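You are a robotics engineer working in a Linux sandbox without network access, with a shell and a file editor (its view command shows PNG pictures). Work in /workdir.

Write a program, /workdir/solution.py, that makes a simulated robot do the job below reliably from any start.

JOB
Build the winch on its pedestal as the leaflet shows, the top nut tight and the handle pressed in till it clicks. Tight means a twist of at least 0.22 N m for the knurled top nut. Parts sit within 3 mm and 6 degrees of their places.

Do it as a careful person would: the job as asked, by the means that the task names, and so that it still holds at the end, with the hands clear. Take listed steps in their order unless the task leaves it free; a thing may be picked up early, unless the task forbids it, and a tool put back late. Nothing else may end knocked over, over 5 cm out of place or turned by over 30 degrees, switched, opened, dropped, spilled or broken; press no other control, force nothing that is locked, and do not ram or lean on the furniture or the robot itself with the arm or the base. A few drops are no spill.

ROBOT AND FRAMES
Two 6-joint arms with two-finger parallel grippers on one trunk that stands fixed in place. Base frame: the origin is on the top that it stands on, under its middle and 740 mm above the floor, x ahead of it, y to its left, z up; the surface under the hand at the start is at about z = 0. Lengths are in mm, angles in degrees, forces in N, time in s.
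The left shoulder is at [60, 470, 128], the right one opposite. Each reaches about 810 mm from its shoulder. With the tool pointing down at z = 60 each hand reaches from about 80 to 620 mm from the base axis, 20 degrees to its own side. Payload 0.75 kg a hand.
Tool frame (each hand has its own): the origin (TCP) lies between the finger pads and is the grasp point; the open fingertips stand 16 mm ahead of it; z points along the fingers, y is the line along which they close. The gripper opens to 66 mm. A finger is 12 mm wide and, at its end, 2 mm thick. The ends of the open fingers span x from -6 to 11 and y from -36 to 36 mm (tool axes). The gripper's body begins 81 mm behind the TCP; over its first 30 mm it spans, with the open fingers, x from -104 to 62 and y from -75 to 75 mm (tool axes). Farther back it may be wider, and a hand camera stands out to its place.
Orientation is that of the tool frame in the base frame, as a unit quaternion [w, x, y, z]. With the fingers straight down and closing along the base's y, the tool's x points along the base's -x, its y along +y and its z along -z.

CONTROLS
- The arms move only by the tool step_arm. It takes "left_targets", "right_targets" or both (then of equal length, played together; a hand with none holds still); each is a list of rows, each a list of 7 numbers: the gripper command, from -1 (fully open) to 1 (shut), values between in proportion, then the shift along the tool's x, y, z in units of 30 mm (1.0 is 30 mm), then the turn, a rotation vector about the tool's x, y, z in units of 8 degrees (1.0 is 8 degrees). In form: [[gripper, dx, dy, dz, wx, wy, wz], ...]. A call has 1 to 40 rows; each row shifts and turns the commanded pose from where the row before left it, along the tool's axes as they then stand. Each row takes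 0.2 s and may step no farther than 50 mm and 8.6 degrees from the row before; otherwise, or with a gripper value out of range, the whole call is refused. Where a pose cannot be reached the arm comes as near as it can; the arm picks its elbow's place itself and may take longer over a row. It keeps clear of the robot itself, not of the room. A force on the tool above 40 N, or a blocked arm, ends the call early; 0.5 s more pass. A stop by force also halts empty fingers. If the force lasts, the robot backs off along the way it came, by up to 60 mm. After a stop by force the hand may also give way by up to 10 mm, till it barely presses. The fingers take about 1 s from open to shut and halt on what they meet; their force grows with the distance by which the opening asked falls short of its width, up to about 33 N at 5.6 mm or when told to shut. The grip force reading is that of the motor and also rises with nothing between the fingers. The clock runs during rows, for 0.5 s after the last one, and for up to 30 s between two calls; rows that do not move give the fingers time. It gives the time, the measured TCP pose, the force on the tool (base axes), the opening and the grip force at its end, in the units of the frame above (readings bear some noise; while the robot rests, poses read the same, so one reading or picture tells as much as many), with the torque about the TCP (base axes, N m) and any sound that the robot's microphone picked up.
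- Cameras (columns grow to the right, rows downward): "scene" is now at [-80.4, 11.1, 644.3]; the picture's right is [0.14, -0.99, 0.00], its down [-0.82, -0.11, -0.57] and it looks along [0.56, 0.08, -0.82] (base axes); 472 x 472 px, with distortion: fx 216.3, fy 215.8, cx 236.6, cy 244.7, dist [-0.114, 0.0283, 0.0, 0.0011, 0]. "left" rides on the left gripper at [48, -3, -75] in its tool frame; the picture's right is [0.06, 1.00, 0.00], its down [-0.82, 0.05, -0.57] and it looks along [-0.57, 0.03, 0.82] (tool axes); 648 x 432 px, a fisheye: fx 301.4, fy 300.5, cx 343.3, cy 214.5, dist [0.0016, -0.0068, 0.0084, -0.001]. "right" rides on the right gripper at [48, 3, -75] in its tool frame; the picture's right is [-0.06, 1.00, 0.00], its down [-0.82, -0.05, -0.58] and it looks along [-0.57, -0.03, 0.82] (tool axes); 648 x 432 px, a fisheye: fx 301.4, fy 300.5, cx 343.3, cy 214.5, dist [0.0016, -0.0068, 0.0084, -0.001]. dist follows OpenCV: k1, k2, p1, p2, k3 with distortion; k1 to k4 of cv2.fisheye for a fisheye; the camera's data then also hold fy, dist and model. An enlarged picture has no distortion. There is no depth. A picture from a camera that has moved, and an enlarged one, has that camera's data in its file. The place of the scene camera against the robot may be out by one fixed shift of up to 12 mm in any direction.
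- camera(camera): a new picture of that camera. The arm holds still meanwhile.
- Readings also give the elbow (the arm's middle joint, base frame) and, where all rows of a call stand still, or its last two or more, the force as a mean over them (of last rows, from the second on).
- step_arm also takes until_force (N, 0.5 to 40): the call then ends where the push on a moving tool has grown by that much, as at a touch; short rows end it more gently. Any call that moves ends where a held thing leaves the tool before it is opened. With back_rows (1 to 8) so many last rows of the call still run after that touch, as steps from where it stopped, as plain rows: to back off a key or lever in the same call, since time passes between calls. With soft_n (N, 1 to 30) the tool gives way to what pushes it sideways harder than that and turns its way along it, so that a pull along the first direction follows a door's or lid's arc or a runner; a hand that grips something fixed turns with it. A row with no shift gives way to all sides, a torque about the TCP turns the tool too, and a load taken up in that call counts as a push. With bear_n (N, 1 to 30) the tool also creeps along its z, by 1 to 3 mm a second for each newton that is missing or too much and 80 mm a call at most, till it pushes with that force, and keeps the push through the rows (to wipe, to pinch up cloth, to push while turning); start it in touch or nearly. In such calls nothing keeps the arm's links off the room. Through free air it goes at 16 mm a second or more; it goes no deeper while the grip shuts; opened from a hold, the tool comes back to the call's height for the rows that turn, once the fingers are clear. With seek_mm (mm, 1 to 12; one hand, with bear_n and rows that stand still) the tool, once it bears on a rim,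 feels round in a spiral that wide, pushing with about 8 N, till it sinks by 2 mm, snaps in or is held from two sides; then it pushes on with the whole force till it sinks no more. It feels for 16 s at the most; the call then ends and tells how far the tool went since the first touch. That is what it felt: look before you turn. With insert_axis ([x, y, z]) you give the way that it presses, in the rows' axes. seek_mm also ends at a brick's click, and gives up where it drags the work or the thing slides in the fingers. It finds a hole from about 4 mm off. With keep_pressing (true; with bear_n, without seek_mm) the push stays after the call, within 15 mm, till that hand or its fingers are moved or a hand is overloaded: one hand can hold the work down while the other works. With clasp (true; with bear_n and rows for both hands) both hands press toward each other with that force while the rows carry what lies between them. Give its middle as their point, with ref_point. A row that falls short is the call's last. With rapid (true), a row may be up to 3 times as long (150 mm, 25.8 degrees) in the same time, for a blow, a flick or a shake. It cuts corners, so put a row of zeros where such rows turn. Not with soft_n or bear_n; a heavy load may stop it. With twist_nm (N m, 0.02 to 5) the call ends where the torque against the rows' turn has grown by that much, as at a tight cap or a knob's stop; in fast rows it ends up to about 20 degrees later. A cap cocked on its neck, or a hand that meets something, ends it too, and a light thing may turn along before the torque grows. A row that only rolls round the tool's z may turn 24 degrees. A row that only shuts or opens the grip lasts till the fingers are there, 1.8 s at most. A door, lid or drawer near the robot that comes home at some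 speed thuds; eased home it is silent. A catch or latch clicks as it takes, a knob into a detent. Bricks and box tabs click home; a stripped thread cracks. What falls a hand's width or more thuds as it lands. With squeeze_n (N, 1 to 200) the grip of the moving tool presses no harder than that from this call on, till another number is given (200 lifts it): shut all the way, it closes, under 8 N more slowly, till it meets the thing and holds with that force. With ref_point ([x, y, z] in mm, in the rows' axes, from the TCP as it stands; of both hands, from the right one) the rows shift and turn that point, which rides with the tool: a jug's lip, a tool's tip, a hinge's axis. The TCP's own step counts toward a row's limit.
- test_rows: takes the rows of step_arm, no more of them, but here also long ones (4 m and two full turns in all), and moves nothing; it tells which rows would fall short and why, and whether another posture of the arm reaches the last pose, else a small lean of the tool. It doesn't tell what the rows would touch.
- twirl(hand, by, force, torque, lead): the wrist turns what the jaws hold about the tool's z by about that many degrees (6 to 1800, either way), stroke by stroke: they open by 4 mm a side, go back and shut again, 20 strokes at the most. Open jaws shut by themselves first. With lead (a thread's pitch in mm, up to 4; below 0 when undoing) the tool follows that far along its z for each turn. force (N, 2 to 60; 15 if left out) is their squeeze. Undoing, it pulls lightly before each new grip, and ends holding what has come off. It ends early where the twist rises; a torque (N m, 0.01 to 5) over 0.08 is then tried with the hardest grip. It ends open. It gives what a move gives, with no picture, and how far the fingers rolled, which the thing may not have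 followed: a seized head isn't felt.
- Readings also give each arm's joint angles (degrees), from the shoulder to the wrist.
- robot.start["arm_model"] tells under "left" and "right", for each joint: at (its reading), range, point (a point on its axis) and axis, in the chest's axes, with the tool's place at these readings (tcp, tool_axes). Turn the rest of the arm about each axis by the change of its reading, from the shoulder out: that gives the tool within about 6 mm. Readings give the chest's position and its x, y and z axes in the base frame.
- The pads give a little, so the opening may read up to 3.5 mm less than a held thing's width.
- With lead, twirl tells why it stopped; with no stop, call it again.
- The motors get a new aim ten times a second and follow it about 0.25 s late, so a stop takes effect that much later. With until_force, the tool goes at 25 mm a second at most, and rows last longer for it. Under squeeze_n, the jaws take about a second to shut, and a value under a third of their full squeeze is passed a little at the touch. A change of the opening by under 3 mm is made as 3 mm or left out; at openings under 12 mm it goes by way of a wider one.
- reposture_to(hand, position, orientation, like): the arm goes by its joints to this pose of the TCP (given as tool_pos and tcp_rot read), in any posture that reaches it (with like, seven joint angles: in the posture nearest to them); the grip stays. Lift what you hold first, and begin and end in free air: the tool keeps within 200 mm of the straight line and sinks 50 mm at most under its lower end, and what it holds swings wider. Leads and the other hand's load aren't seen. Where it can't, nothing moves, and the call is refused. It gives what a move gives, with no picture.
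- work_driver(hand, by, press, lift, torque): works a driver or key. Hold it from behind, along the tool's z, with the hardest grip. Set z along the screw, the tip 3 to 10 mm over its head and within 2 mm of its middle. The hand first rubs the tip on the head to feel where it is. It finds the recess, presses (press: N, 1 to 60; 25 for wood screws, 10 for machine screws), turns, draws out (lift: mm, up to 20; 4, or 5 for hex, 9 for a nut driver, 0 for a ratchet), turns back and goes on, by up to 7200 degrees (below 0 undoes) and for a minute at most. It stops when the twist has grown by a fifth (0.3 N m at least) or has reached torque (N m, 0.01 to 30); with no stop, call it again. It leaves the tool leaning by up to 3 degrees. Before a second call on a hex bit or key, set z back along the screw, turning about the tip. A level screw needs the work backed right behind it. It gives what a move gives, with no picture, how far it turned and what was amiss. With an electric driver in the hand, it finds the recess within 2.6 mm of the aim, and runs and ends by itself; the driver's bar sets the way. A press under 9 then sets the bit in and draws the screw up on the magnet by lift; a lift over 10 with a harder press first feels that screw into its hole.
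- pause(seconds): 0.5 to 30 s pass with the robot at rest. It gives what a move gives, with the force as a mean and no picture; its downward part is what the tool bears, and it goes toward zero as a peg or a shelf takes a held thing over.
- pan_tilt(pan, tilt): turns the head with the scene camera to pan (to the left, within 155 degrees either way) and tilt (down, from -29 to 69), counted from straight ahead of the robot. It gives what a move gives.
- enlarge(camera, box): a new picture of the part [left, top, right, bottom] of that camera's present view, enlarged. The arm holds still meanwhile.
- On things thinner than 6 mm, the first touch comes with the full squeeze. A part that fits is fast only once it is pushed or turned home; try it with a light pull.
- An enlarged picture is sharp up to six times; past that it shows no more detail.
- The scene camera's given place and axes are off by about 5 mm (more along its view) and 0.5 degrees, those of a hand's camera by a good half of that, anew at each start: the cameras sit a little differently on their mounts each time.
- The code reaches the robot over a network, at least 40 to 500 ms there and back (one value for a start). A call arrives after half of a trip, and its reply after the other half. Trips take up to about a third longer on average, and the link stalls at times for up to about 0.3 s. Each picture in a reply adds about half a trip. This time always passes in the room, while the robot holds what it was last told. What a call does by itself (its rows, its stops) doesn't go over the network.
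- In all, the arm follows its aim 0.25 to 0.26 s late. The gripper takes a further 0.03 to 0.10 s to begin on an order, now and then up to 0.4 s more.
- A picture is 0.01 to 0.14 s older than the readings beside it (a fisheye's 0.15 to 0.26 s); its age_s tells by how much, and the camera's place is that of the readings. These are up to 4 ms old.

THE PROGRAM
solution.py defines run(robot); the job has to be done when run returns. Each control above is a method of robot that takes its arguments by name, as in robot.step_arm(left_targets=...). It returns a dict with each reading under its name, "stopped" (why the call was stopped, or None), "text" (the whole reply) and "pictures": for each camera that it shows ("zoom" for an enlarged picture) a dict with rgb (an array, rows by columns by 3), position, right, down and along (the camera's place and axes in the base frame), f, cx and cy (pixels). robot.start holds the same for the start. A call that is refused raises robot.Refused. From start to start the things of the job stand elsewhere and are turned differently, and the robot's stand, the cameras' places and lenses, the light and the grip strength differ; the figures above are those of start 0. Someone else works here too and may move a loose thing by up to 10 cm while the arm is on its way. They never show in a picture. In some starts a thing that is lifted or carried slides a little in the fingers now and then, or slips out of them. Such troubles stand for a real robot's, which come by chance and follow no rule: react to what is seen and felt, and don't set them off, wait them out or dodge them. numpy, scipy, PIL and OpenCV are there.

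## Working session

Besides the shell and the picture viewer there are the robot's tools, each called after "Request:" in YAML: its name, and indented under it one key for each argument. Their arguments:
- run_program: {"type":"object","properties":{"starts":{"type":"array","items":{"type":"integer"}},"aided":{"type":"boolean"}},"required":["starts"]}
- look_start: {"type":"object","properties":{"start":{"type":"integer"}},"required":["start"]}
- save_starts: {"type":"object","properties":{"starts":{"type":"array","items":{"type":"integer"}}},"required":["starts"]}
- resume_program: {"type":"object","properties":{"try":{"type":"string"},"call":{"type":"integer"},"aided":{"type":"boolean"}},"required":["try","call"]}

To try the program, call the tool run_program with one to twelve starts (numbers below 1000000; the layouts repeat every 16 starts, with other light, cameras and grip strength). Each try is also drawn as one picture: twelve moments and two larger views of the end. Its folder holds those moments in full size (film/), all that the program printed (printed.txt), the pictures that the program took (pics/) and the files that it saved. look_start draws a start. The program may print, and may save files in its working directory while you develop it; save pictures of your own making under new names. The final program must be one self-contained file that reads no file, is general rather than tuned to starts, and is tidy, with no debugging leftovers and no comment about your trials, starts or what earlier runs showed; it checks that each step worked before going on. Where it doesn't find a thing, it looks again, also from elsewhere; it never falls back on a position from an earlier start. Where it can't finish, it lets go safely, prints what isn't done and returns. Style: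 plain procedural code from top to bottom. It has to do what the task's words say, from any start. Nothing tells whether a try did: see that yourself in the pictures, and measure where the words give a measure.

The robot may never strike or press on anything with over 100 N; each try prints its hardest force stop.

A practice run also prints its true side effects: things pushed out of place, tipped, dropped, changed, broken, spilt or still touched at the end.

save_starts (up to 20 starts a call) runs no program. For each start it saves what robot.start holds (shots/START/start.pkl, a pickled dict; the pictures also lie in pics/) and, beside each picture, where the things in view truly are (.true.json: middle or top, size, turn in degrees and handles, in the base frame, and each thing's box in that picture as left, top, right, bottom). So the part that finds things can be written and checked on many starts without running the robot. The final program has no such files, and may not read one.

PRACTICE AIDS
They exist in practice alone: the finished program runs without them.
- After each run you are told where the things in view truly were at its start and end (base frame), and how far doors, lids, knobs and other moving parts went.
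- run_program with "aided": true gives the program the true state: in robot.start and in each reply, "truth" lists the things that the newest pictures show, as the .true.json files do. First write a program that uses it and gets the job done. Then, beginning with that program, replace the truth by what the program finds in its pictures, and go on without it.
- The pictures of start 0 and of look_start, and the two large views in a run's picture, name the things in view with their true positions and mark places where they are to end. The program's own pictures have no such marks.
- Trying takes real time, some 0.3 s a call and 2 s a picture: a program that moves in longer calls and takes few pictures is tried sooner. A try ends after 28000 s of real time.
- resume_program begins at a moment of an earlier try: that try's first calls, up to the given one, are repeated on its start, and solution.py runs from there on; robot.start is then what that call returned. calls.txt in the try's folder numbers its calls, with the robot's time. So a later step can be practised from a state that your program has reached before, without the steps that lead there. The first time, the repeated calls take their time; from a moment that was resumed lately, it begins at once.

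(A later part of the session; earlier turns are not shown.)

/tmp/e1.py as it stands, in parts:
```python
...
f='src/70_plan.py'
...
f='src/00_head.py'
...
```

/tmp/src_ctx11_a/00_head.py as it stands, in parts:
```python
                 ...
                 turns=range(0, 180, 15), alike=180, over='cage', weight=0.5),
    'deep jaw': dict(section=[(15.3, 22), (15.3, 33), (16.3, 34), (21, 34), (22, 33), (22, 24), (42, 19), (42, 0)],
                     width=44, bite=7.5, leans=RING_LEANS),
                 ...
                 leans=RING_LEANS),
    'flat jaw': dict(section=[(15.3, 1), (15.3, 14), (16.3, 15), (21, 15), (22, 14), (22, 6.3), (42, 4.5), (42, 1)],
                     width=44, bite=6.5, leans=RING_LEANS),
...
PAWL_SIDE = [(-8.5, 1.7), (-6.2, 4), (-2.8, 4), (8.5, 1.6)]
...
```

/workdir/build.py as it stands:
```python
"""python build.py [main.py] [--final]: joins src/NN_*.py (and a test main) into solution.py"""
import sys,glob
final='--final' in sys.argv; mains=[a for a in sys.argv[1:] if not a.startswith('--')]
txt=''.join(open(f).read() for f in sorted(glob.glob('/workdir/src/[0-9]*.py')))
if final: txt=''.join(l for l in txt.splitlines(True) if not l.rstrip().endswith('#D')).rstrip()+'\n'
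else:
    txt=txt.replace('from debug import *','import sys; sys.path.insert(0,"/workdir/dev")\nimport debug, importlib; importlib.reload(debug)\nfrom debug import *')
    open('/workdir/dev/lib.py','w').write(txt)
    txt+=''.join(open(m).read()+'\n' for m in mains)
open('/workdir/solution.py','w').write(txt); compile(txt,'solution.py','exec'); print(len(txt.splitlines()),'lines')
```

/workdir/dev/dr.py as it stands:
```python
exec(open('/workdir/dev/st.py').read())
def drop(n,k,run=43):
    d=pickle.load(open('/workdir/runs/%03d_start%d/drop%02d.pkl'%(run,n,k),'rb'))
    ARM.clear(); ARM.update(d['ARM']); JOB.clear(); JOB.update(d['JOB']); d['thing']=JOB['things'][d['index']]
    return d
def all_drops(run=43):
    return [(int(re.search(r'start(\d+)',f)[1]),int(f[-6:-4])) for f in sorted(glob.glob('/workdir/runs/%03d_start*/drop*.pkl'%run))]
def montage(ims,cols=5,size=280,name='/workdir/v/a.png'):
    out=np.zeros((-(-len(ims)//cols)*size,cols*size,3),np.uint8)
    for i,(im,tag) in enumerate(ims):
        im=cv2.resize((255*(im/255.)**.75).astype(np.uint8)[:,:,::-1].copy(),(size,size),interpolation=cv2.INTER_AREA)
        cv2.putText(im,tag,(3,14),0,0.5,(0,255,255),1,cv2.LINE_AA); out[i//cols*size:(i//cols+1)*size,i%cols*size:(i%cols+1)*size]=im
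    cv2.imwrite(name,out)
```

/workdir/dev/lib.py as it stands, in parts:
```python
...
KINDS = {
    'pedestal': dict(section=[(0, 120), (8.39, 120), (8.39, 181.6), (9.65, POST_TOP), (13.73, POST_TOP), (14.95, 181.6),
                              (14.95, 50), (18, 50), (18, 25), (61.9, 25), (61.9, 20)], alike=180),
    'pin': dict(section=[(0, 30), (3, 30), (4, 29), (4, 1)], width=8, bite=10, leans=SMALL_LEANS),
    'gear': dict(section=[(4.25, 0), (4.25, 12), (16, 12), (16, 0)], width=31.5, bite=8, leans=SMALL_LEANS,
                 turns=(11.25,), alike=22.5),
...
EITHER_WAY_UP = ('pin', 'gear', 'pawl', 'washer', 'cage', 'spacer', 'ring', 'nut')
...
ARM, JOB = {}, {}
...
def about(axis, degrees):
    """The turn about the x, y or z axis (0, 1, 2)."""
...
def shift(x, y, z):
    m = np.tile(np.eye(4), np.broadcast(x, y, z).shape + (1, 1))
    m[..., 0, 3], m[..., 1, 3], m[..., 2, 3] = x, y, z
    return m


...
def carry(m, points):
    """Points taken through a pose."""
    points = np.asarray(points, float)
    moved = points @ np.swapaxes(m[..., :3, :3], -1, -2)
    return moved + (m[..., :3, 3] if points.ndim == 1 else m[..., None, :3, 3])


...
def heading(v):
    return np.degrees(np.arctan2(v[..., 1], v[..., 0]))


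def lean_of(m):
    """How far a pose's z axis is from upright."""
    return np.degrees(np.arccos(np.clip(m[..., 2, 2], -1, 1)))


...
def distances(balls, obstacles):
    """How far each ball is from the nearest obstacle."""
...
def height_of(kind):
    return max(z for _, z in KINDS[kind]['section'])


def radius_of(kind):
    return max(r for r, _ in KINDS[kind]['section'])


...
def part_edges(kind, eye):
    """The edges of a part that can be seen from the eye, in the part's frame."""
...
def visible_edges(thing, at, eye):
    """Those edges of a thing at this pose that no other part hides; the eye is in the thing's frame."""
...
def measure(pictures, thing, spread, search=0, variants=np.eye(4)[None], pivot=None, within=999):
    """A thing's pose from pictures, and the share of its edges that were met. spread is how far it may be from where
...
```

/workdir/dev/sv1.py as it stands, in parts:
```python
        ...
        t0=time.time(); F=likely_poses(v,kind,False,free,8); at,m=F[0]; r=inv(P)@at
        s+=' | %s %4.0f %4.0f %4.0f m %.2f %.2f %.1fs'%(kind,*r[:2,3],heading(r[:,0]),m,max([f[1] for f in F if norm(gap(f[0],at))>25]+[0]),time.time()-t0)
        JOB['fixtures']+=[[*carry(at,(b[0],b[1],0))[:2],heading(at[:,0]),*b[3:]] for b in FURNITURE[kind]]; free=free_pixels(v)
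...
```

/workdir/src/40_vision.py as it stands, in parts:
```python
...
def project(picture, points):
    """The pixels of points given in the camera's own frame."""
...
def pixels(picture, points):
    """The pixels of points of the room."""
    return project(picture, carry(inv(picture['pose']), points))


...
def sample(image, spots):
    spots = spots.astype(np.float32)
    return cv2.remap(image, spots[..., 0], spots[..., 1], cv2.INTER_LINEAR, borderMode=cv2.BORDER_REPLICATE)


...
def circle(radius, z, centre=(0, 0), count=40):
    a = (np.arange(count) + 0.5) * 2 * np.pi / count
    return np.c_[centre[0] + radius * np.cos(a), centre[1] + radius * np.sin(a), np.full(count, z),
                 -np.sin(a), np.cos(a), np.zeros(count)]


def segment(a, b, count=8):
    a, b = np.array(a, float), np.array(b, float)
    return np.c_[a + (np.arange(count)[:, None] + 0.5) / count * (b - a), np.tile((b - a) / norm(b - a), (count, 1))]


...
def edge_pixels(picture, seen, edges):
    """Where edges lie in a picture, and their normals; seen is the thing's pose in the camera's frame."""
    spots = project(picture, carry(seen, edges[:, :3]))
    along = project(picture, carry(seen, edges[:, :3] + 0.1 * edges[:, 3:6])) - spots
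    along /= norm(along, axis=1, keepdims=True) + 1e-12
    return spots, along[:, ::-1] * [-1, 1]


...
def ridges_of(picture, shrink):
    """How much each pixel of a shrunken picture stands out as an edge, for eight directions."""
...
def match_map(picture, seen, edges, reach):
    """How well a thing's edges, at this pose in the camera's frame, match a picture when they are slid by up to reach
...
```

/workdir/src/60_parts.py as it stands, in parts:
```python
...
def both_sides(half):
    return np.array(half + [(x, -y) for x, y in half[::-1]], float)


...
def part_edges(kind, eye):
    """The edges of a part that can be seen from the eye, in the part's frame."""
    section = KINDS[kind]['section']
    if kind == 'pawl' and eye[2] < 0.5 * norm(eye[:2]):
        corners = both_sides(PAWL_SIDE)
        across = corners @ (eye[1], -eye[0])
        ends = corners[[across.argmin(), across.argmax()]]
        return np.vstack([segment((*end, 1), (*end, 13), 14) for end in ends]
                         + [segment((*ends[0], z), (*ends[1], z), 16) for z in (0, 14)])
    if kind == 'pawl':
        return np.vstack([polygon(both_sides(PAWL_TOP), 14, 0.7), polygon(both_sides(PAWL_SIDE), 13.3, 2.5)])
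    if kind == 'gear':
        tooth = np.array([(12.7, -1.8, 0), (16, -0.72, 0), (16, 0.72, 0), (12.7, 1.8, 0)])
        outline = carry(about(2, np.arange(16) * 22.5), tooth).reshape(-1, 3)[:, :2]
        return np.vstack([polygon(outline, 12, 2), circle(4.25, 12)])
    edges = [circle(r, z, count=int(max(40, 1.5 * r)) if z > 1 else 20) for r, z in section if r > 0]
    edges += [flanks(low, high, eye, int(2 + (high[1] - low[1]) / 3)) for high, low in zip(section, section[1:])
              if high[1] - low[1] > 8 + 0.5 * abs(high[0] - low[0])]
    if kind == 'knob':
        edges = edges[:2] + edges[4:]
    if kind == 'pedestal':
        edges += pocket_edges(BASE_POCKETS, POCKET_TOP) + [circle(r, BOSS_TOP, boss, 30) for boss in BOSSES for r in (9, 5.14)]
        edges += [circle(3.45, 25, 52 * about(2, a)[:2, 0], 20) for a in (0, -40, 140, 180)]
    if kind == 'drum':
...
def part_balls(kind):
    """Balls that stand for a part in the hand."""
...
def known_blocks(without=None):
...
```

View /workdir/v/a.png

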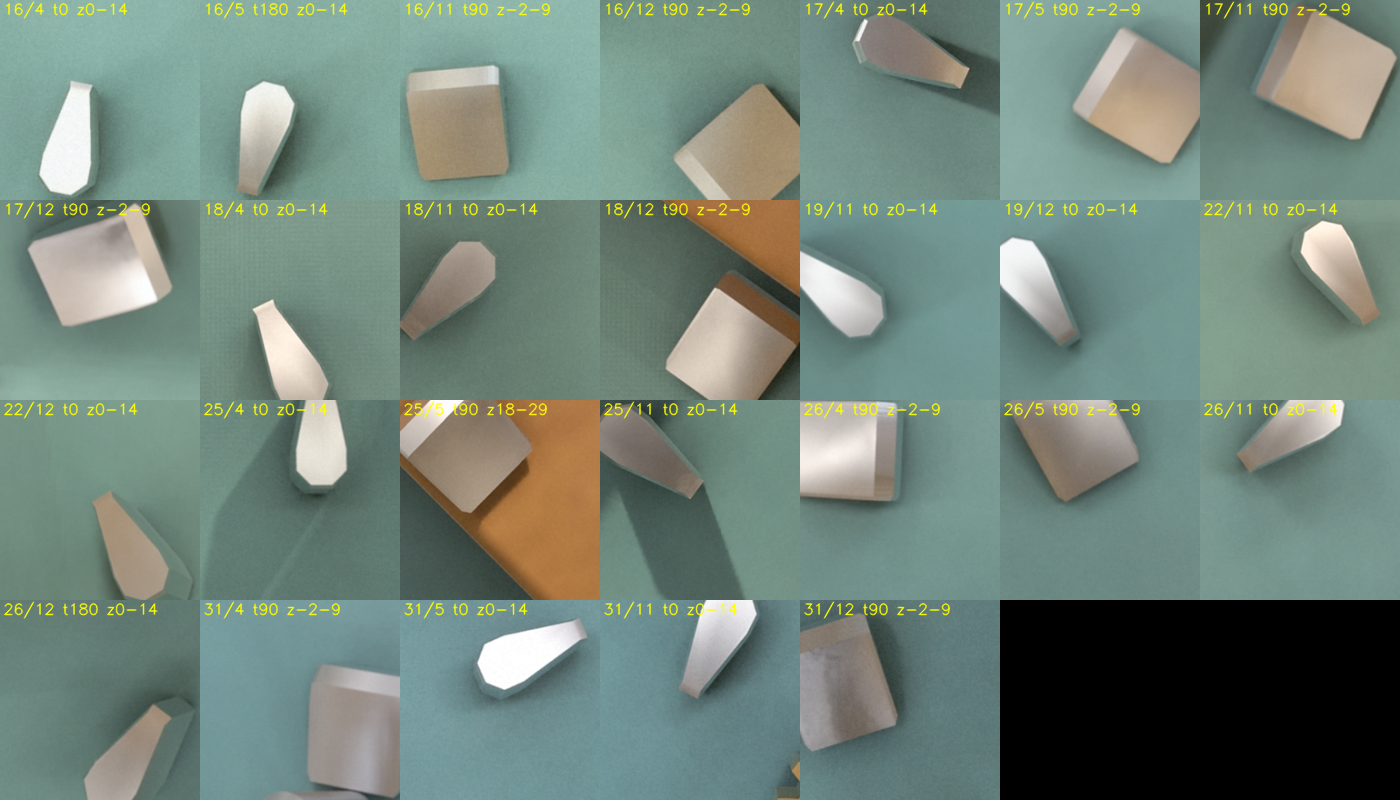

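```bash
cd /workdir && python - <<'E'
import sys; sys.path.insert(0,'dev'); from ed import *
cut('src/60_parts.py',"""        corners = both_sides(PAWL_SIDE)
        across""","""    if kind == 'pawl':
        return np.vstack([polygon""","""        corners = both_sides(PAWL_SIDE)
        ends = np.roll(corners, -1, 0)
        facing = (ends - corners) @ (eye[1], -eye[0]) > 0.3 * norm(eye) * norm(ends - corners, axis=1)
        return np.vstack([segment((*a, 1), (*a, 13), 14) for a in corners[facing | np.roll(facing, 1)]]
                         + [segment((*a, z), (*b, z), int(1.3 * norm(b - a))) for a, b in zip(corners[facing], ends[facing])
                            for z in (0.2, 13.8)])
""")
sub('src/00_head.py',"(22, 24), (42, 19), (42, 0)],","(22, 24), (42, 19), (42, 0)],")
E
python build.py; grep -n "deep jaw" src/*.py | head -20
cat > /tmp/a.py <<'E'
exec(open('/workdir/dev/dr.py').read())
ims=[]
for n,k in all_drops():
    d=drop(n,k); T=d['truth']
    if d['thing']['kind']!='pawl' and T and d['close'] and (5<T['tilt']%180<175 and d['thing']['kind'] not in ('pin',) or T['tilt']>100 and 'jaw' in d['thing']['kind'] or T['foot_top_z'][0]>4):
        p=d['close'][0]
        ims.append((p['rgb'],'%d/%d t%d z%d-%d'%(n,k,T['tilt'],*T['foot_top_z'])))
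print(len(ims)); montage(ims,7,210)
E
python /tmp/a.py
```

```text
2246 lines
src/00_head.py:75:    'deep jaw': dict(section=[(15.3, 22), (15.3, 33), (16.3, 34), (21, 34), (22, 33), (22, 24), (42, 19), (42, 0)],
src/00_head.py:111:    'drum': ('steel', (31, 90), (52, 36)), 'deep jaw': ('black', (36, 21), (19, 34)), 'flat jaw': ('black', (36, 5), (19, 15)),
src/00_head.py:124:BIGGEST_FIRST = (['leaflet'], ['rack'], ['drum'], ['handle'], ['stand'], ['spindle', 'deep jaw', 'flat jaw'],
src/00_head.py:139:    ('deep jaw', 'pedestal', (0, 0, 117, 0), 66, 45, DROPS[:2]),
src/60_parts.py:42:        cut += [(cut[-1][0] - 3, 0), (cut[-1][0] - 8, cut[0][1] - 4)] * (kind in ('drum', 'deep jaw'))
src/90_run.py:57:        if kind == 'deep jaw':
29
```

View /workdir/v/a.png

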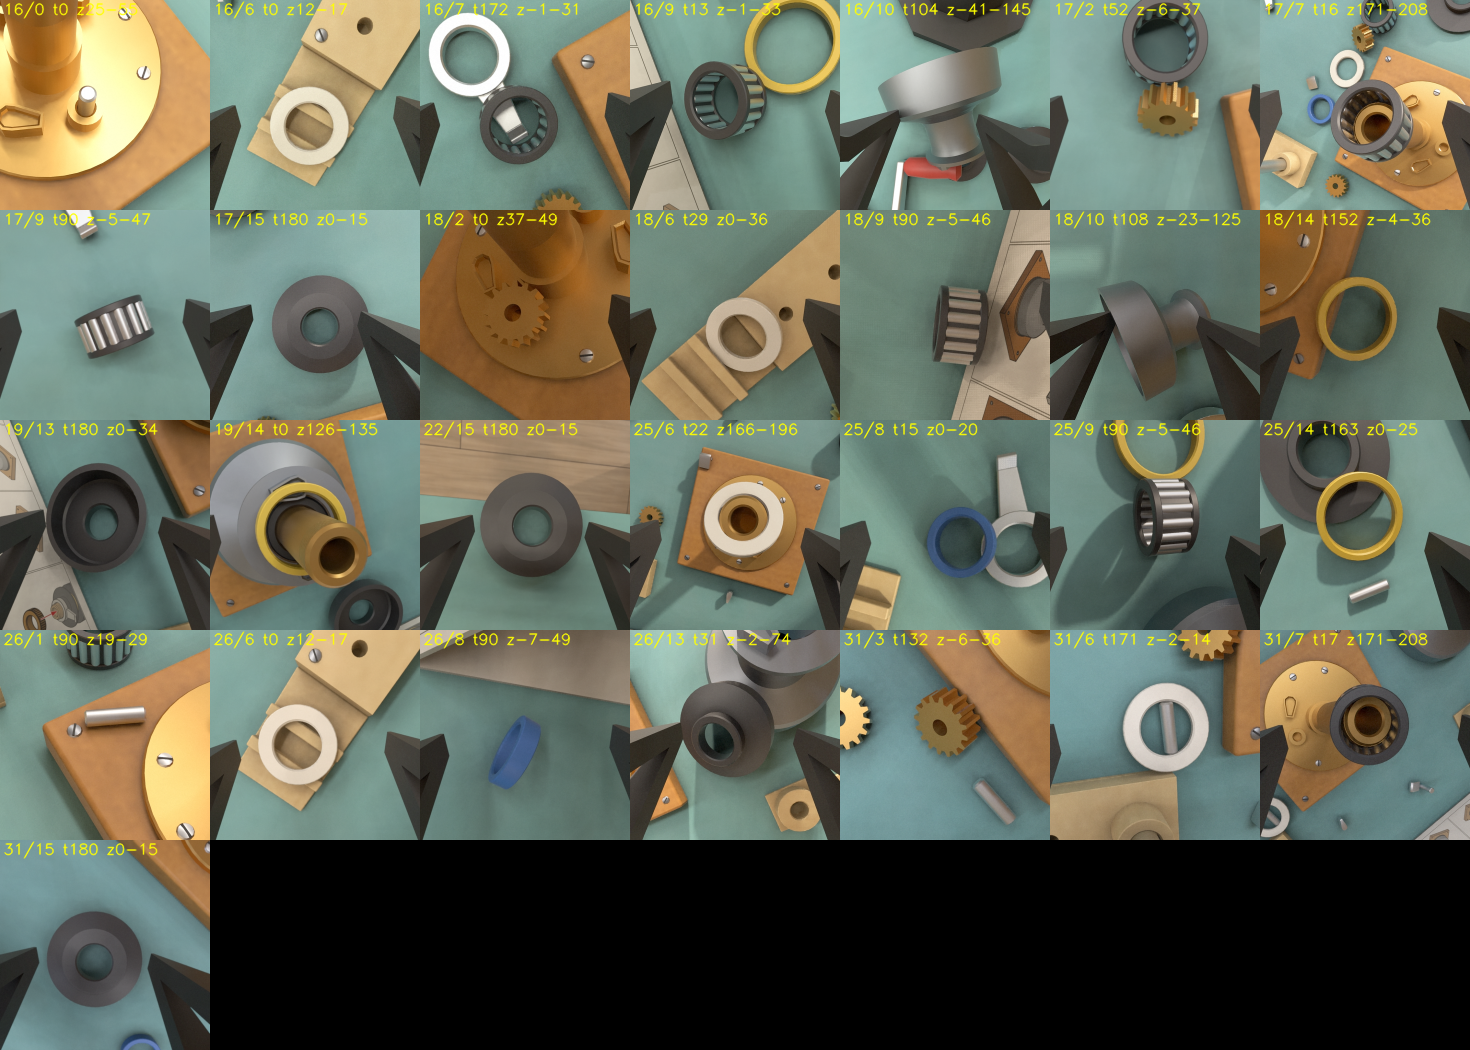

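```bash
cd /workdir && cat > /tmp/any.py <<'E'
exec(open('/workdir/dev/dr.py').read())
import time
DBG['draw']=False; lib.note=lambda *a:None
def attitudes(kind):
    alike=KINDS[kind].get('alike',0)
    step=20 if alike==360 else 11.25
    leans=np.arange(0,(90 if kind in EITHER_WAY_UP else 180)+1,step if step<15 else 18)
    spins=np.arange(0,alike,step) if alike==360 else np.arange(0,22,7.5) if kind=='gear' else [0]
    return np.array([about(2,a)@about(1,lean)@about(2,s) for lean in leans for a in np.linspace(0,360,1+int(360/step*np.sin(np.radians(lean))),endpoint=False) for s in spins])
def any_pose(pictures,thing,point,top=8,power=0.2):
    kind=thing['kind']; middle=np.array([0,0,height_of(kind)/2]); size=np.hypot(radius_of(kind),middle[2])
    search=max(25,1.5*size)
    poses=shift(*point)@attitudes(kind)@shift(*-middle); scores=np.zeros(len(poses))
    for picture in pictures:
        view=inv(picture['pose'])
        for k,at in enumerate(poses):
            edges=part_edges(kind,inv(view@at)[:3,3])
            scores[k]+=match_map(picture,view@at,edges,search*picture['f']/carry(view,point)[2])[0].max()*len(edges)**power
    fits=[]; t=time.time()
    for attempt in range(top):
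        at=poses[scores.argmax()]
        scores[norm((poses-at)[:,:3,2 if KINDS[kind].get('alike')!=360 else slice(3)].reshape(len(poses),-1),axis=1)<0.35]=-9
        trial=dict(thing,pose=at)
        for reach in (search,4,0):
            trial['pose'],share=measure(pictures,trial,[max(reach,6)]*3+[30,30,30 if 'alike' in KINDS[kind] else 0.01],reach,pivot=middle)
        fits.append((trial['pose'],share))
    return fits
if __name__=='__main__':
  rng=np.random.default_rng(0)
  for n,k in all_drops():
    d=drop(n,k); T=d['truth']; th=d['thing']; kind=th['kind']
    if not T or len(d['close'])<2: continue
    if sys.argv[1]=='odd' and not (5<T['tilt']%180<175 or T['tilt']>100 or T['foot_top_z'][0]>4): continue
    if sys.argv[1] in KINDS and kind!=sys.argv[1]: continue
    for t in JOB['things']:
        if t['state']=='gone': t['state']='lost'
    off=np.median([np.array(0.)],axis=0)
    c=np.array(T['centre'],float); t0=time.time()
    fits=any_pose(d['close'][:2],th,c+rng.normal(0,3,3))
    sh=np.array([f[1] for f in fits]); b=sh.argmax(); at=fits[b][0]
    tl=T['tilt'] if kind not in EITHER_WAY_UP else min(T['tilt'],180-T['tilt']); le=lean_of(at); le=le if kind not in EITHER_WAY_UP else min(le,180-le)
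    print(n,k,kind,'tilt %d/%.0f'%(tl,le),(carry(at,(0,0,height_of(kind)/2))-c).round(0),'rank',b,np.sort(sh)[::-1][:4],'%.0fs'%(time.time()-t0),'' if abs(tl-le)<5 else 'XXX',flush=True)
E
OMP_NUM_THREADS=1 timeout 570 python /tmp/any.py odd
```

```text
Traceback (most recent call last):
  File "/tmp/any.py", line 39, in <module>
    fits=any_pose(d['close'][:2],th,c+rng.normal(0,3,3))
  File "/tmp/any.py", line 25, in any_pose
    trial['pose'],share=measure(pictures,trial,[max(reach,6)]*3+[30,30,30 if 'alike' in KINDS[kind] else 0.01],reach,pivot=middle)
                        ~~~~~~~^^^^^^^^^^^^^^^^^^^^^^^^^^^^^^^^^^^^^^^^^^^^^^^^^^^^^^^^^^^^^^^^^^^^^^^^^^^^^^^^^^^^^^^^^^^^^^^^^^^
  File "/workdir/dev/lib.py", line 1235, in measure
    note('measure', thing['kind'], gap(guess, changed(x), pivot), share, count, sys._getframe(1).f_code.co_name, sys._getframe(2).f_code.co_name, sys._getframe(3).f_code.co_name)  #D
                                                                                                                                                  ~~~~~~~~~~~~~^^^
ValueError: call stack is not deep enough
```

```bash
cd /workdir && sed -i "s/, sys._getframe(1).f_code.co_name, sys._getframe(2).f_code.co_name, sys._getframe(3).f_code.co_name)/, sys._getframe(1).f_code.co_name)/" src/60_parts.py && python build.py && OMP_NUM_THREADS=1 timeout 570 python /tmp/any.py odd
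```

```text
2246 lines
16 0 pin tilt 0/73 [ 20.  -2. -12.] rank 2 [0.32 0.24 0.   0.  ] 1s XXX
16 5 pawl tilt 0/11 [ 1. -7. -3.] rank 0 [0.62 0.62 0.62 0.62] 3s XXX
16 6 washer tilt 0/1 [ 0. -9. -2.] rank 0 [0.59 0.59 0.58 0.3 ] 2s 
16 7 cage tilt 8/60 [-53.  -0.  89.] rank 3 [0.18 0.12 0.04 0.  ] 2s XXX
16 9 cage tilt 13/49 [-37. -20. -26.] rank 5 [0.29 0.18 0.17 0.16] 2s XXX
16 10 drum tilt 104/102 [ 6. -7. -4.] rank 2 [0.44 0.24 0.13 0.12] 5s 
16 11 pawl tilt 90/89 [ 2. -7. -0.] rank 1 [0.62 0.62 0.53 0.52] 3s 
16 12 pawl tilt 90/89 [  2. -10.   0.] rank 3 [0.49 0.42 0.4  0.27] 3s 
17 0 pin tilt 90/85 [3. 6. 3.] rank 0 [0.56 0.41 0.37 0.31] 2s 
17 1 pin tilt 90/84 [ 2.  7. -1.] rank 1 [0.62 0.35 0.33 0.32] 2s XXX
17 2 gear tilt 52/53 [ 1.  6. -0.] rank 0 [0.86 0.5  0.28 0.25] 4s 
17 5 pawl tilt 90/87 [ 2.  6. -1.] rank 6 [0.52 0.51 0.45 0.38] 3s 
17 7 cage tilt 16/29 [ 5.  7. -1.] rank 7 [0.39 0.14 0.12 0.11] 2s XXX
17 9 cage tilt 90/88 [ 1.  6. -3.] rank 1 [0.43 0.17 0.14 0.14] 1s 
17 11 pawl tilt 90/89 [1. 5. 0.] rank 2 [0.69 0.5  0.34 0.22] 3s 
17 12 pawl tilt 90/86 [2. 5. 0.] rank 0 [0.75 0.75 0.66 0.59] 3s 
17 15 flat jaw tilt 180/159 [1. 5. 4.] rank 0 [0.22 0.11 0.1  0.08] 2s XXX
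18 0 pin tilt 90/89 [ 9. -2.  1.] rank 0 [0.81 0.33 0.3  0.3 ] 1s 
18 1 pin tilt 90/86 [ 8. -2.  1.] rank 7 [0.54 0.31 0.31 0.29] 2s 
18 2 gear tilt 0/6 [ 8. -1. -1.] rank 4 [0.51 0.43 0.39 0.32] 3s XXX
18 6 washer tilt 29/29 [ 9. -2.  1.] rank 0 [0.73 0.72 0.71 0.23] 2s 
18 9 cage tilt 90/80 [ 0. 13. 36.] rank 1 [0.16 0.15 0.09 0.07] 1s XXX
18 10 drum tilt 108/38 [-41.  -1. 108.] rank 6 [0.09 0.06 0.05 0.04] 5s XXX
18 12 pawl tilt 90/80 [ 7. -3.  5.] rank 6 [0.49 0.45 0.41 0.4 ] 3s XXX
18 14 ring tilt 28/28 [ 7. -2.  1.] rank 2 [0.78 0.31 0.29 0.2 ] 2s 
19 13 deep jaw tilt 180/154 [-2. -7. -3.] rank 2 [0.31 0.22 0.14 0.1 ] 4s XXX
19 14 ring tilt 0/80 [0. 6. 2.] rank 2 [0.17 0.15 0.1  0.  ] 2s XXX
22 15 flat jaw tilt 180/144 [-5.  3.  6.] rank 2 [0.28 0.27 0.17 0.16] 2s XXX
25 0 pin tilt 90/83 [-12.   1.   2.] rank 1 [0.35 0.25 0.19 0.1 ] 1s XXX
25 1 pin tilt 90/71 [-10.   2.  -3.] rank 2 [0.31 0.21 0.17 0.12] 1s XXX
25 5 pawl tilt 90/89 [-11.   2.   0.] rank 1 [0.51 0.51 0.5  0.39] 3s 
25 6 washer tilt 22/22 [-11.   2.   1.] rank 1 [0.66 0.66 0.65 0.65] 2s 
25 8 spacer tilt 15/15 [-10.   3.  -4.] rank 4 [0.74 0.3  0.28 0.22] 2s 
25 9 cage tilt 90/90 [-11.   2.   1.] rank 0 [0.69 0.16 0.15 0.14] 2s 
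25 14 ring tilt 17/19 [-11.   2.   3.] rank 0 [0.78 0.4  0.36 0.33] 2s 
26 0 pin tilt 90/71 [-9. -5. -0.] rank 2 [0.41 0.31 0.26 0.26] 2s XXX
26 1 pin tilt 90/27 [-10.  21. -15.] rank 2 [0.07 0.07 0.02 0.  ] 1s XXX
26 2 gear tilt 0/0 [-9. -7.  1.] rank 5 [0.78 0.78 0.78 0.78] 4s 
26 4 pawl tilt 90/86 [-5. -7.  4.] rank 0 [0.4  0.36 0.26 0.24] 3s 
26 5 pawl tilt 90/89 [-8. -7. -1.] rank 5 [0.59 0.59 0.46 0.4 ] 3s 
26 6 washer tilt 0/0 [-8. -7. -1.] rank 1 [0.68 0.68 0.67 0.67] 2s 
26 8 spacer tilt 90/90 [-8. -5.  0.] rank 1 [0.69 0.22 0.11 0.09] 2s 
26 13 deep jaw tilt 31/90 [ -5. -14. -13.] rank 7 [0.12 0.12 0.11 0.11] 3s XXX
31 1 pin tilt 90/82 [-6.  7. -1.] rank 3 [0.46 0.32 0.26 0.18] 2s XXX
31 3 gear tilt 48/48 [-6.  6. -1.] rank 0 [0.96 0.18 0.16 0.16] 4s 
31 4 pawl tilt 90/82 [-7.  7.  5.] rank 5 [0.51 0.48 0.45 0.4 ] 3s XXX
31 6 washer tilt 9/9 [-6.  6. -1.] rank 0 [0.75 0.74 0.73 0.48] 2s 
31 7 cage tilt 17/15 [-7.  6. -2.] rank 3 [0.43 0.36 0.2  0.17] 2s 
31 8 spacer tilt 0/1 [-7.  5. -0.] rank 1 [0.7  0.65 0.39 0.33] 2s 
31 12 pawl tilt 90/88 [-6.  7. -0.] rank 7 [0.6  0.46 0.45 0.4 ] 3s 
31 15 flat jaw tilt 180/87 [-40.  -4. -13.] rank 6 [0.17 0.16 0.13 0.11] 2s XXX
```

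```bash
cd /workdir && cat > /tmp/any.py <<'E'
exec(open('/workdir/dev/dr.py').read())
import time
DBG['draw']=False; lib.note=lambda *a:None
POWER=float(os.environ.get('POWER',0.2)); TOP=int(os.environ.get('TOP',10))
def attitudes(kind):
    alike=KINDS[kind].get('alike',0)
    step=18 if alike==360 else 11.25
    leans=np.arange(0,(90 if kind in EITHER_WAY_UP else 180)+1,step)
    spins=np.arange(0,alike,step) if alike==360 else np.arange(0,22,7.5) if kind=='gear' else [0]
    return np.array([about(2,a)@about(1,lean)@about(2,s) for lean in leans for a in np.linspace(0,360,1+int(360/step*np.sin(np.radians(lean))),endpoint=False) for s in spins])
def edge_match(pictures,thing,poses,cell):
    total=0
    for picture in pictures:
        seen=inv(picture['pose'])@poses
        edges=visible_edges(thing,poses[0],inv(seen[0])[:3,3])
        shrink=max(1,round(cell*picture['f']/picture['far'],1))
        spots=project(picture,carry(seen,edges[:,:3]))
        normals=edge_pixels(picture,seen[0],edges)[1]
        ways=np.round(heading(normals)/22.5).astype(int)%8
        for k,ridge in enumerate(ridges_of(picture,shrink)):
            if (ways==k).any(): total=total+sample(ridge,(spots[:,ways==k]+0.5)/shrink+69.5).sum(1)/len(edges)**(1-POWER)
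    return total+np.zeros(len(poses))
def any_pose(pictures,thing,point,top=TOP):
    kind=thing['kind']; middle=np.array([0,0,height_of(kind)/2]); size=np.hypot(radius_of(kind),middle[2])
    search=max(25,1.4*size); cell=search/30
    poses=shift(*point)@attitudes(kind)@shift(*-middle); scores=np.zeros(len(poses))
    grid=cell*np.array(list(itertools.product(range(-21,22),repeat=3)))
    for picture in pictures:
        picture['far']=carry(inv(picture['pose']),point)[2]
        shrink=round(max(1,search*picture['f']/picture['far']/30),1); r=int(search*picture['f']/picture['far']/shrink)+1
        u,v=np.clip(np.round((pixels(picture,point+grid)-pixels(picture,point))/shrink).astype(int)+r,0,2*r).T
        picture['cells']=v*(2*r+1)+u
    for k,at in enumerate(poses):
        total=0
        for picture in pictures:
            seen=inv(picture['pose'])@at
            edges=part_edges(kind,inv(seen)[:3,3])
            total=total+(match_map(picture,seen,edges,search*picture['f']/picture['far'])[0]*len(edges)**POWER).ravel()[picture['cells']]
        scores[k]=total.max(); poses[k,:3,3]+=grid[total.argmax()]
    fits=[]; rng=np.random.default_rng(0)
    for attempt in range(top):
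        at=poses[scores.argmax()]
        scores[norm((poses-at)[:,:3,2 if KINDS[kind].get('alike')!=360 else slice(3)].reshape(len(poses),-1),axis=1)<0.3]=-9
        for fine in (1,0.5,0.25):
            for step in (1.2,0.8,0.5,0.3):
                x=rng.normal(size=(6,120))*(np.arange(120)>0)*fine*cell*step; x[3:]*=80/size
                tries=at@shift(*middle)@shift(*x[:3])@about(0,x[3])@about(1,x[4])@about(2,x[5])@shift(*-middle)
                m=edge_match(pictures,thing,tries,cell*fine); at=tries[m.argmax()]
        at,share=measure(pictures,dict(thing,pose=at),[6]*3+[12,12,12 if 'alike' in KINDS[kind] else 0.01],pivot=middle)
        fits.append((at,share,m.max()))
    return fits
OFF={16:(1,-8,-1),17:(2,6,-1),18:(8,-2,1),19:(-2,-5,0),22:(-4,3,0),25:(-11,2,0),26:(-8,-7,0),31:(-6,6,-1)}
def draw(p,th,at,tag):
    im=p['rgb'].copy(); E=part_edges(th['kind'],(inv(at)@p['pose'])[:3,3])
    for x in pixels(p,carry(at,E[:,:3])):
        if abs(x).max()<5000: cv2.circle(im,(int(x[0]*16),int(x[1]*16)),28,(255,0,255),-1,cv2.LINE_AA,4)
    return im,tag
if __name__=='__main__':
  rng=np.random.default_rng(0); ims=[]; bad=0; tot=0
  for n,k in all_drops():
    d=drop(n,k); T=d['truth']; th=d['thing']; kind=th['kind']
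    if not T or len(d['close'])<2: continue
    if sys.argv[1]=='odd' and not (5<T['tilt']%180<175 or T['tilt']>100 or T['foot_top_z'][0]>4): continue
    if sys.argv[1] in KINDS and kind not in sys.argv[1:]: continue
    if '/' in sys.argv[1] and '%d/%d'%(n,k) not in sys.argv[1:]: continue
    for t in JOB['things']:
        if t['state']=='gone': t['state']='lost'
    c=np.array(T['centre'],float)+OFF[n]; t0=time.time()
    fits=any_pose(d['close'][:2],th,c+np.random.default_rng(n*100+k).normal(0,3,3))
    sh=np.array([f[1] for f in fits]); ms=np.array([f[2] for f in fits]); b=ms.argmax(); at=fits[b][0]
    tl=T['tilt'] if kind not in EITHER_WAY_UP else min(T['tilt'],180-T['tilt']); le=lean_of(at); le=le if kind not in EITHER_WAY_UP else min(le,180-le)
    e=(carry(at,(0,0,height_of(kind)/2))-c); ok=abs(tl-le)<5 and norm(e)<6; bad+=not ok; tot+=1
    if not ok or os.environ.get('ALL'): print(n,k,kind,'tilt %d/%.0f'%(tl,le),e.round(0),'rank',b,sh.argmax(),'%.2f %.2f'%(sh[b],sh.max()),np.sort(ms)[::-1][:3],'%.0fs'%(time.time()-t0),'' if ok else 'XXX',flush=True)
    if not ok or '/' in sys.argv[1]: ims+=[draw(p,th,at,'%d/%d'%(n,k)) for p in d['close'][:2]]
  print('bad',bad,'of',tot)
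  if ims: montage(ims[:36],6,250)
E
ALL=1 OMP_NUM_THREADS=1 timeout 570 python /tmp/any.py odd
```

```text
16 0 pin tilt 0/3 [ 4.  1. -1.] rank 0 0 0.62 0.62 [1.08 1.03 0.96] 2s 
16 5 pawl tilt 0/5 [ 0. -1. -2.] rank 0 4 0.51 0.57 [1.64 1.64 1.64] 4s 
16 6 washer tilt 0/1 [-1. -1. -1.] rank 6 2 0.59 0.60 [1.69 1.69 1.68] 2s 
16 7 cage tilt 8/9 [ 2.  1. -0.] rank 3 0 0.55 0.56 [1.35 1.34 0.64] 2s 
16 9 cage tilt 13/10 [ 4. -2. -3.] rank 0 0 0.40 0.40 [0.86 0.67 0.66] 2s 
16 10 drum tilt 104/104 [2. 1. 2.] rank 0 0 0.46 0.46 [0.92 0.43 0.37] 5s 
16 11 pawl tilt 90/89 [1. 1. 1.] rank 9 7 0.61 0.65 [1.54 1.54 1.54] 3s 
16 12 pawl tilt 90/88 [ 1. -2. -1.] rank 9 9 0.54 0.54 [1.47 1.28 1.26] 3s 
17 0 pin tilt 90/88 [1. 0. 0.] rank 3 9 0.62 0.73 [0.96 0.93 0.92] 2s 
17 1 pin tilt 90/87 [ 1.  1. -1.] rank 4 4 0.62 0.62 [0.89 0.88 0.85] 2s 
17 2 gear tilt 52/53 [-1.  0.  1.] rank 2 0 0.85 0.86 [1.81 1.81 1.81] 4s 
17 5 pawl tilt 90/87 [ 0. -0. -0.] rank 5 5 0.59 0.59 [1.17 0.98 0.97] 4s 
17 7 cage tilt 16/16 [-0.  1.  1.] rank 1 1 0.66 0.66 [1.57 1.49 0.91] 3s 
17 9 cage tilt 90/90 [-1.  1. -2.] rank 0 3 0.47 0.52 [1.35 1.32 1.25] 2s 
17 11 pawl tilt 90/88 [-1. -1.  1.] rank 8 2 0.69 0.69 [1.62 1.62 1.62] 3s 
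17 12 pawl tilt 90/86 [-0. -1.  1.] rank 3 6 0.75 0.75 [1.69 1.69 1.69] 3s 
17 15 flat jaw tilt 180/179 [ 1.  2. -2.] rank 0 1 0.56 0.57 [1.19 1.19 1.18] 2s 
18 0 pin tilt 90/89 [ 1. -0. -0.] rank 1 7 0.90 0.92 [1.19 1.18 1.17] 1s 
18 1 pin tilt 90/90 [ 1.  0. -1.] rank 3 0 0.74 0.79 [0.96 0.95 0.95] 2s 
18 2 gear tilt 0/1 [-1.  1. -2.] rank 0 4 0.72 0.74 [1.66 1.65 1.65] 4s 
18 6 washer tilt 29/29 [ 1. -0.  0.] rank 0 5 0.72 0.73 [1.66 1.65 1.49] 2s 
18 9 cage tilt 90/90 [-1.  1.  1.] rank 1 0 0.56 0.69 [1.19 1.09 1.08] 2s 
18 10 drum tilt 108/100 [ 17. -12. -36.] rank 0 4 0.11 0.14 [0.41 0.41 0.35] 5s XXX
18 12 pawl tilt 90/86 [-0. -0.  1.] rank 2 2 0.54 0.54 [1.38 1.25 1.13] 4s 
18 14 ring tilt 28/27 [-1.  0.  0.] rank 0 3 0.75 0.78 [1.45 1.45 1.45] 2s 
19 13 deep jaw tilt 180/179 [-2. -3. -0.] rank 5 5 0.64 0.64 [1.43 1.42 1.42] 4s 
19 14 ring tilt 0/72 [ 3. 27.  4.] rank 0 3 0.31 0.31 [0.72 0.71 0.61] 3s XXX
22 15 flat jaw tilt 180/174 [-2. -0.  4.] rank 5 1 0.52 0.52 [1.16 1.15 1.15] 2s XXX
25 0 pin tilt 90/90 [ 0. -1.  1.] rank 2 0 0.65 0.73 [1.1  1.1  1.05] 2s 
25 1 pin tilt 90/88 [ 1. -0. -4.] rank 0 0 0.59 0.59 [0.99 0.99 0.91] 2s 
25 5 pawl tilt 90/86 [-1. -0.  5.] rank 9 9 0.55 0.55 [1.31 1.27 1.22] 4s 
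25 6 washer tilt 22/22 [0. 0. 1.] rank 1 4 0.65 0.66 [1.98 1.98 1.98] 2s 
25 8 spacer tilt 15/15 [ 1.  1. -4.] rank 1 4 0.74 0.74 [1.37 1.36 1.34] 2s 
25 9 cage tilt 90/90 [0. 0. 1.] rank 0 1 0.69 0.70 [1.39 1.2  1.19] 2s 
25 14 ring tilt 17/19 [ 0. -0.  3.] rank 2 5 0.78 0.79 [1.6  1.6  1.59] 2s 
26 0 pin tilt 90/87 [-1.  1. -1.] rank 1 4 0.60 0.63 [1.05 0.94 0.94] 2s 
26 1 pin tilt 90/16 [ 16.  -5. -16.] rank 0 8 0.38 0.64 [0.95 0.93 0.78] 2s XXX
26 2 gear tilt 0/0 [-1. -0.  1.] rank 0 6 0.78 0.78 [2.13 2.13 2.13] 4s 
26 4 pawl tilt 90/88 [ 0. -1.  1.] rank 9 0 0.73 0.74 [1.56 1.56 1.23] 4s 
26 5 pawl tilt 90/90 [ 0. -1.  1.] rank 9 3 0.58 0.59 [1.5  1.31 1.31] 3s 
26 6 washer tilt 0/0 [-0.  0. -1.] rank 2 1 0.67 0.67 [1.78 1.78 1.78] 2s 
26 8 spacer tilt 90/90 [-0.  2.  0.] rank 1 0 0.71 0.74 [1.3  1.3  1.29] 2s 
26 13 deep jaw tilt 31/98 [ -1.  25. -14.] rank 5 1 0.20 0.26 [0.72 0.69 0.68] 3s XXX
31 1 pin tilt 90/88 [-1.  0.  2.] rank 0 2 0.65 0.73 [1.21 1.   0.9 ] 2s 
31 3 gear tilt 48/48 [-0.  0.  0.] rank 0 0 0.96 0.96 [2.04 2.03 2.02] 4s 
31 4 pawl tilt 90/86 [-1.  2.  2.] rank 8 8 0.69 0.69 [1.47 1.11 1.04] 4s 
31 6 washer tilt 9/9 [0. 0. 0.] rank 2 2 0.74 0.74 [1.85 1.84 1.84] 2s 
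31 7 cage tilt 17/16 [-2. -0.  0.] rank 0 0 0.59 0.59 [1.54 1.43 1.23] 2s 
31 8 spacer tilt 0/2 [-1. -1.  1.] rank 0 1 0.69 0.71 [1.4  1.4  1.39] 2s 
31 12 pawl tilt 90/88 [-0.  1.  1.] rank 7 1 0.60 0.68 [1.49 1.49 1.48] 4s 
31 15 flat jaw tilt 180/177 [-1. -0. -2.] rank 9 7 0.50 0.52 [1.19 1.19 1.18] 2s 
bad 5 of 51
```

View /workdir/v/a.png

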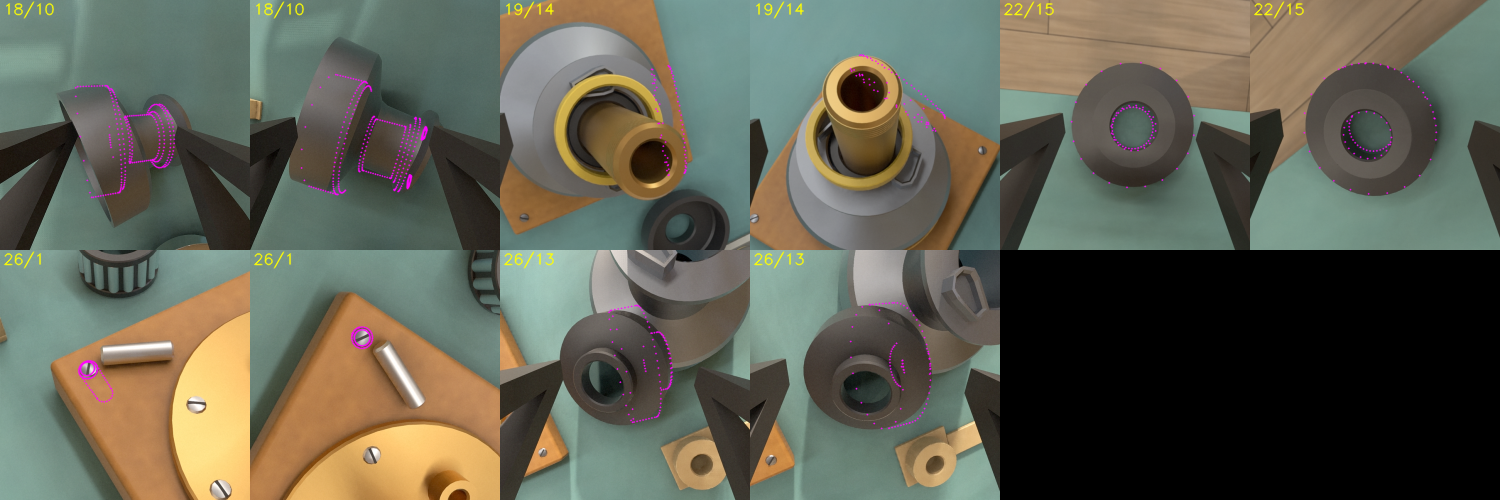

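```bash
cd /workdir && python - <<'E'
import sys; sys.path.insert(0,'dev'); from ed import *
sub('src/60_parts.py',"if z > 1 else 20) for r, z in section if r > 0]","if z > 1 or eye[2] < 90 else 20) for r, z in section if r > 0]")
sub('src/00_head.py',"(22, 24), (42, 19), (42, 0)],","(22, 24), (42, 19), (42, 0), (37, 0),\n                              (37, 18)],")
sub('src/00_head.py',"(22, 6.3), (42, 4.5), (42, 1)],","(22, 6.3), (42, 4.5), (42, 2.5),\n                              (28, 0)],")
sub('src/60_parts.py',"(kind in ('drum', 'deep jaw'))","(kind == 'drum')")
s=open('/tmp/any.py').read()
s=s.replace("def edge_match(","""def thinned(picture,seen,edges,spacing):
    spots=project(picture,carry(seen,edges[:,:3]))*seen[2,3]/picture['f']/spacing
    return edges[np.unique(np.round(spots)@(1,1000),return_index=True)[1]]
def edge_match(""")
s=s.replace("edges=visible_edges(thing,poses[0],inv(seen[0])[:3,3])","edges=thinned(picture,seen[0],visible_edges(thing,poses[0],inv(seen[0])[:3,3]),THIN*cell)")
s=s.replace("edges=part_edges(kind,inv(seen)[:3,3])","edges=thinned(picture,seen,part_edges(kind,inv(seen)[:3,3]),THIN*cell)")
s=s.replace("POWER=float","THIN=float(os.environ.get('THIN',3)); POWER=float")
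s=s.replace("search=max(25,1.4*size)","search=max(18,1.4*size)")
s=s.replace("    fits=[]; rng","""    balls=part_balls(kind)
    inside=np.median(distances(np.insert(carry(poses,balls[:,:3]),3,0,axis=2),known_blocks(thing)),axis=1)
    scores*=np.interp(inside,(-8,-2),(0.3,1))
    fits=[]; rng""")
open('/tmp/any.py','w').write(s)
E
python build.py; (OMP_NUM_THREADS=1 POWER=0.35 timeout 570 python /tmp/any.py odd > /tmp/o2.txt &  OMP_NUM_THREADS=1 timeout 570 python /tmp/any.py odd; wait; cat /tmp/o2.txt)
```

```text
2248 lines
18 10 drum tilt 108/106 [  9.  -7. -19.] rank 0 0 0.13 0.13 [0.33 0.21 0.2 ] 5s XXX
bad 1 of 51
16 5 pawl tilt 0/7 [ 0.  0. -2.] rank 3 6 0.57 0.62 [2.7  2.7  2.69] 4s XXX
18 10 drum tilt 108/106 [  9.  -7. -19.] rank 0 0 0.13 0.13 [0.77 0.61 0.5 ] 5s XXX
bad 2 of 51
```

```bash
cd /workdir && (ALL=1 OMP_NUM_THREADS=1 POWER=0.3 timeout 570 python /tmp/any.py all > /tmp/o2.txt &  OMP_NUM_THREADS=1 timeout 570 python /tmp/any.py 18/10 16/10 19/13 17/15 16/11 17/5 25/5 31/4 17/9; wait; grep -c . /tmp/o2.txt; grep -E "XXX|bad" /tmp/o2.txt; awk '{for(i=1;i<=NF;i++) if($i=="rank") print $(i+1)}' /tmp/o2.txt | sort -n | uniq -c | tr '\n' ';';  awk '{for(i=1;i<=NF;i++) if($i=="rank") print $3, $(i+3)}' /tmp/o2.txt | sort -k2 -n | head -20 | tr '\n' ';'); OMP_NUM_THREADS=1 timeout 570 python /tmp/any.py 18/10 16/10 19/13 17/15 16/11 17/5 25/5 31/4 17/9
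```

```text
18 10 drum tilt 108/106 [  9.  -7. -19.] rank 0 0 0.13 0.13 [0.33 0.21 0.2 ] 5s XXX
bad 1 of 9
97
16 5 pawl tilt 0/7 [ 0.  0. -2.] rank 3 6 0.57 0.62 [2.17 2.17 2.16] 4s XXX
16 13 deep jaw tilt 0/1 [ 6. -0.  1.] rank 2 2 0.68 0.68 [2.76 2.75 2.74] 4s XXX
18 4 pawl tilt 0/14 [-1. -1.  2.] rank 5 1 0.57 0.71 [2.36 2.32 2.29] 3s XXX
18 10 drum tilt 108/106 [  9.  -7. -19.] rank 0 0 0.13 0.13 [0.58 0.37 0.37] 5s XXX
22 12 pawl tilt 0/9 [-0.  4. -2.] rank 0 5 0.51 0.55 [2.3  2.29 2.29] 4s XXX
22 13 deep jaw tilt 0/0 [-7.  2.  2.] rank 3 0 0.87 0.90 [2.97 2.94 2.92] 3s XXX
25 11 pawl tilt 0/10 [ 2. -0.  4.] rank 7 0 0.52 0.58 [2.06 2.05 2.02] 3s XXX
26 11 pawl tilt 0/8 [ 1. -0.  1.] rank 2 0 0.67 0.69 [2.36 2.35 2.35] 3s XXX
31 9 cage tilt 0/88 [ -4. -10. -10.] rank 4 1 0.11 0.29 [0.23 0.21 0.18] 1s XXX
31 11 pawl tilt 0/8 [0. 1. 0.] rank 1 4 0.59 0.61 [2.55 2.55 2.52] 3s XXX
bad 10 of 96
     31 0;     16 1;     14 2;     10 3;      3 4;      5 5;      7 6;      4 7;      1 8;      5 9;cage 0.11;drum 0.13;cage 0.40;drum 0.46;cage 0.47;gear 0.50;pawl 0.51;pawl 0.52;pawl 0.52;pawl 0.54;pawl 0.54;pin 0.54;drum 0.56;cage 0.57;flat 0.57;flat 0.57;pawl 0.57;pawl 0.57;pawl 0.57;pawl 0.57;18 10 drum tilt 108/106 [  9.  -7. -19.] rank 0 0 0.13 0.13 [0.33 0.21 0.2 ] 5s XXX
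bad 1 of 9
```

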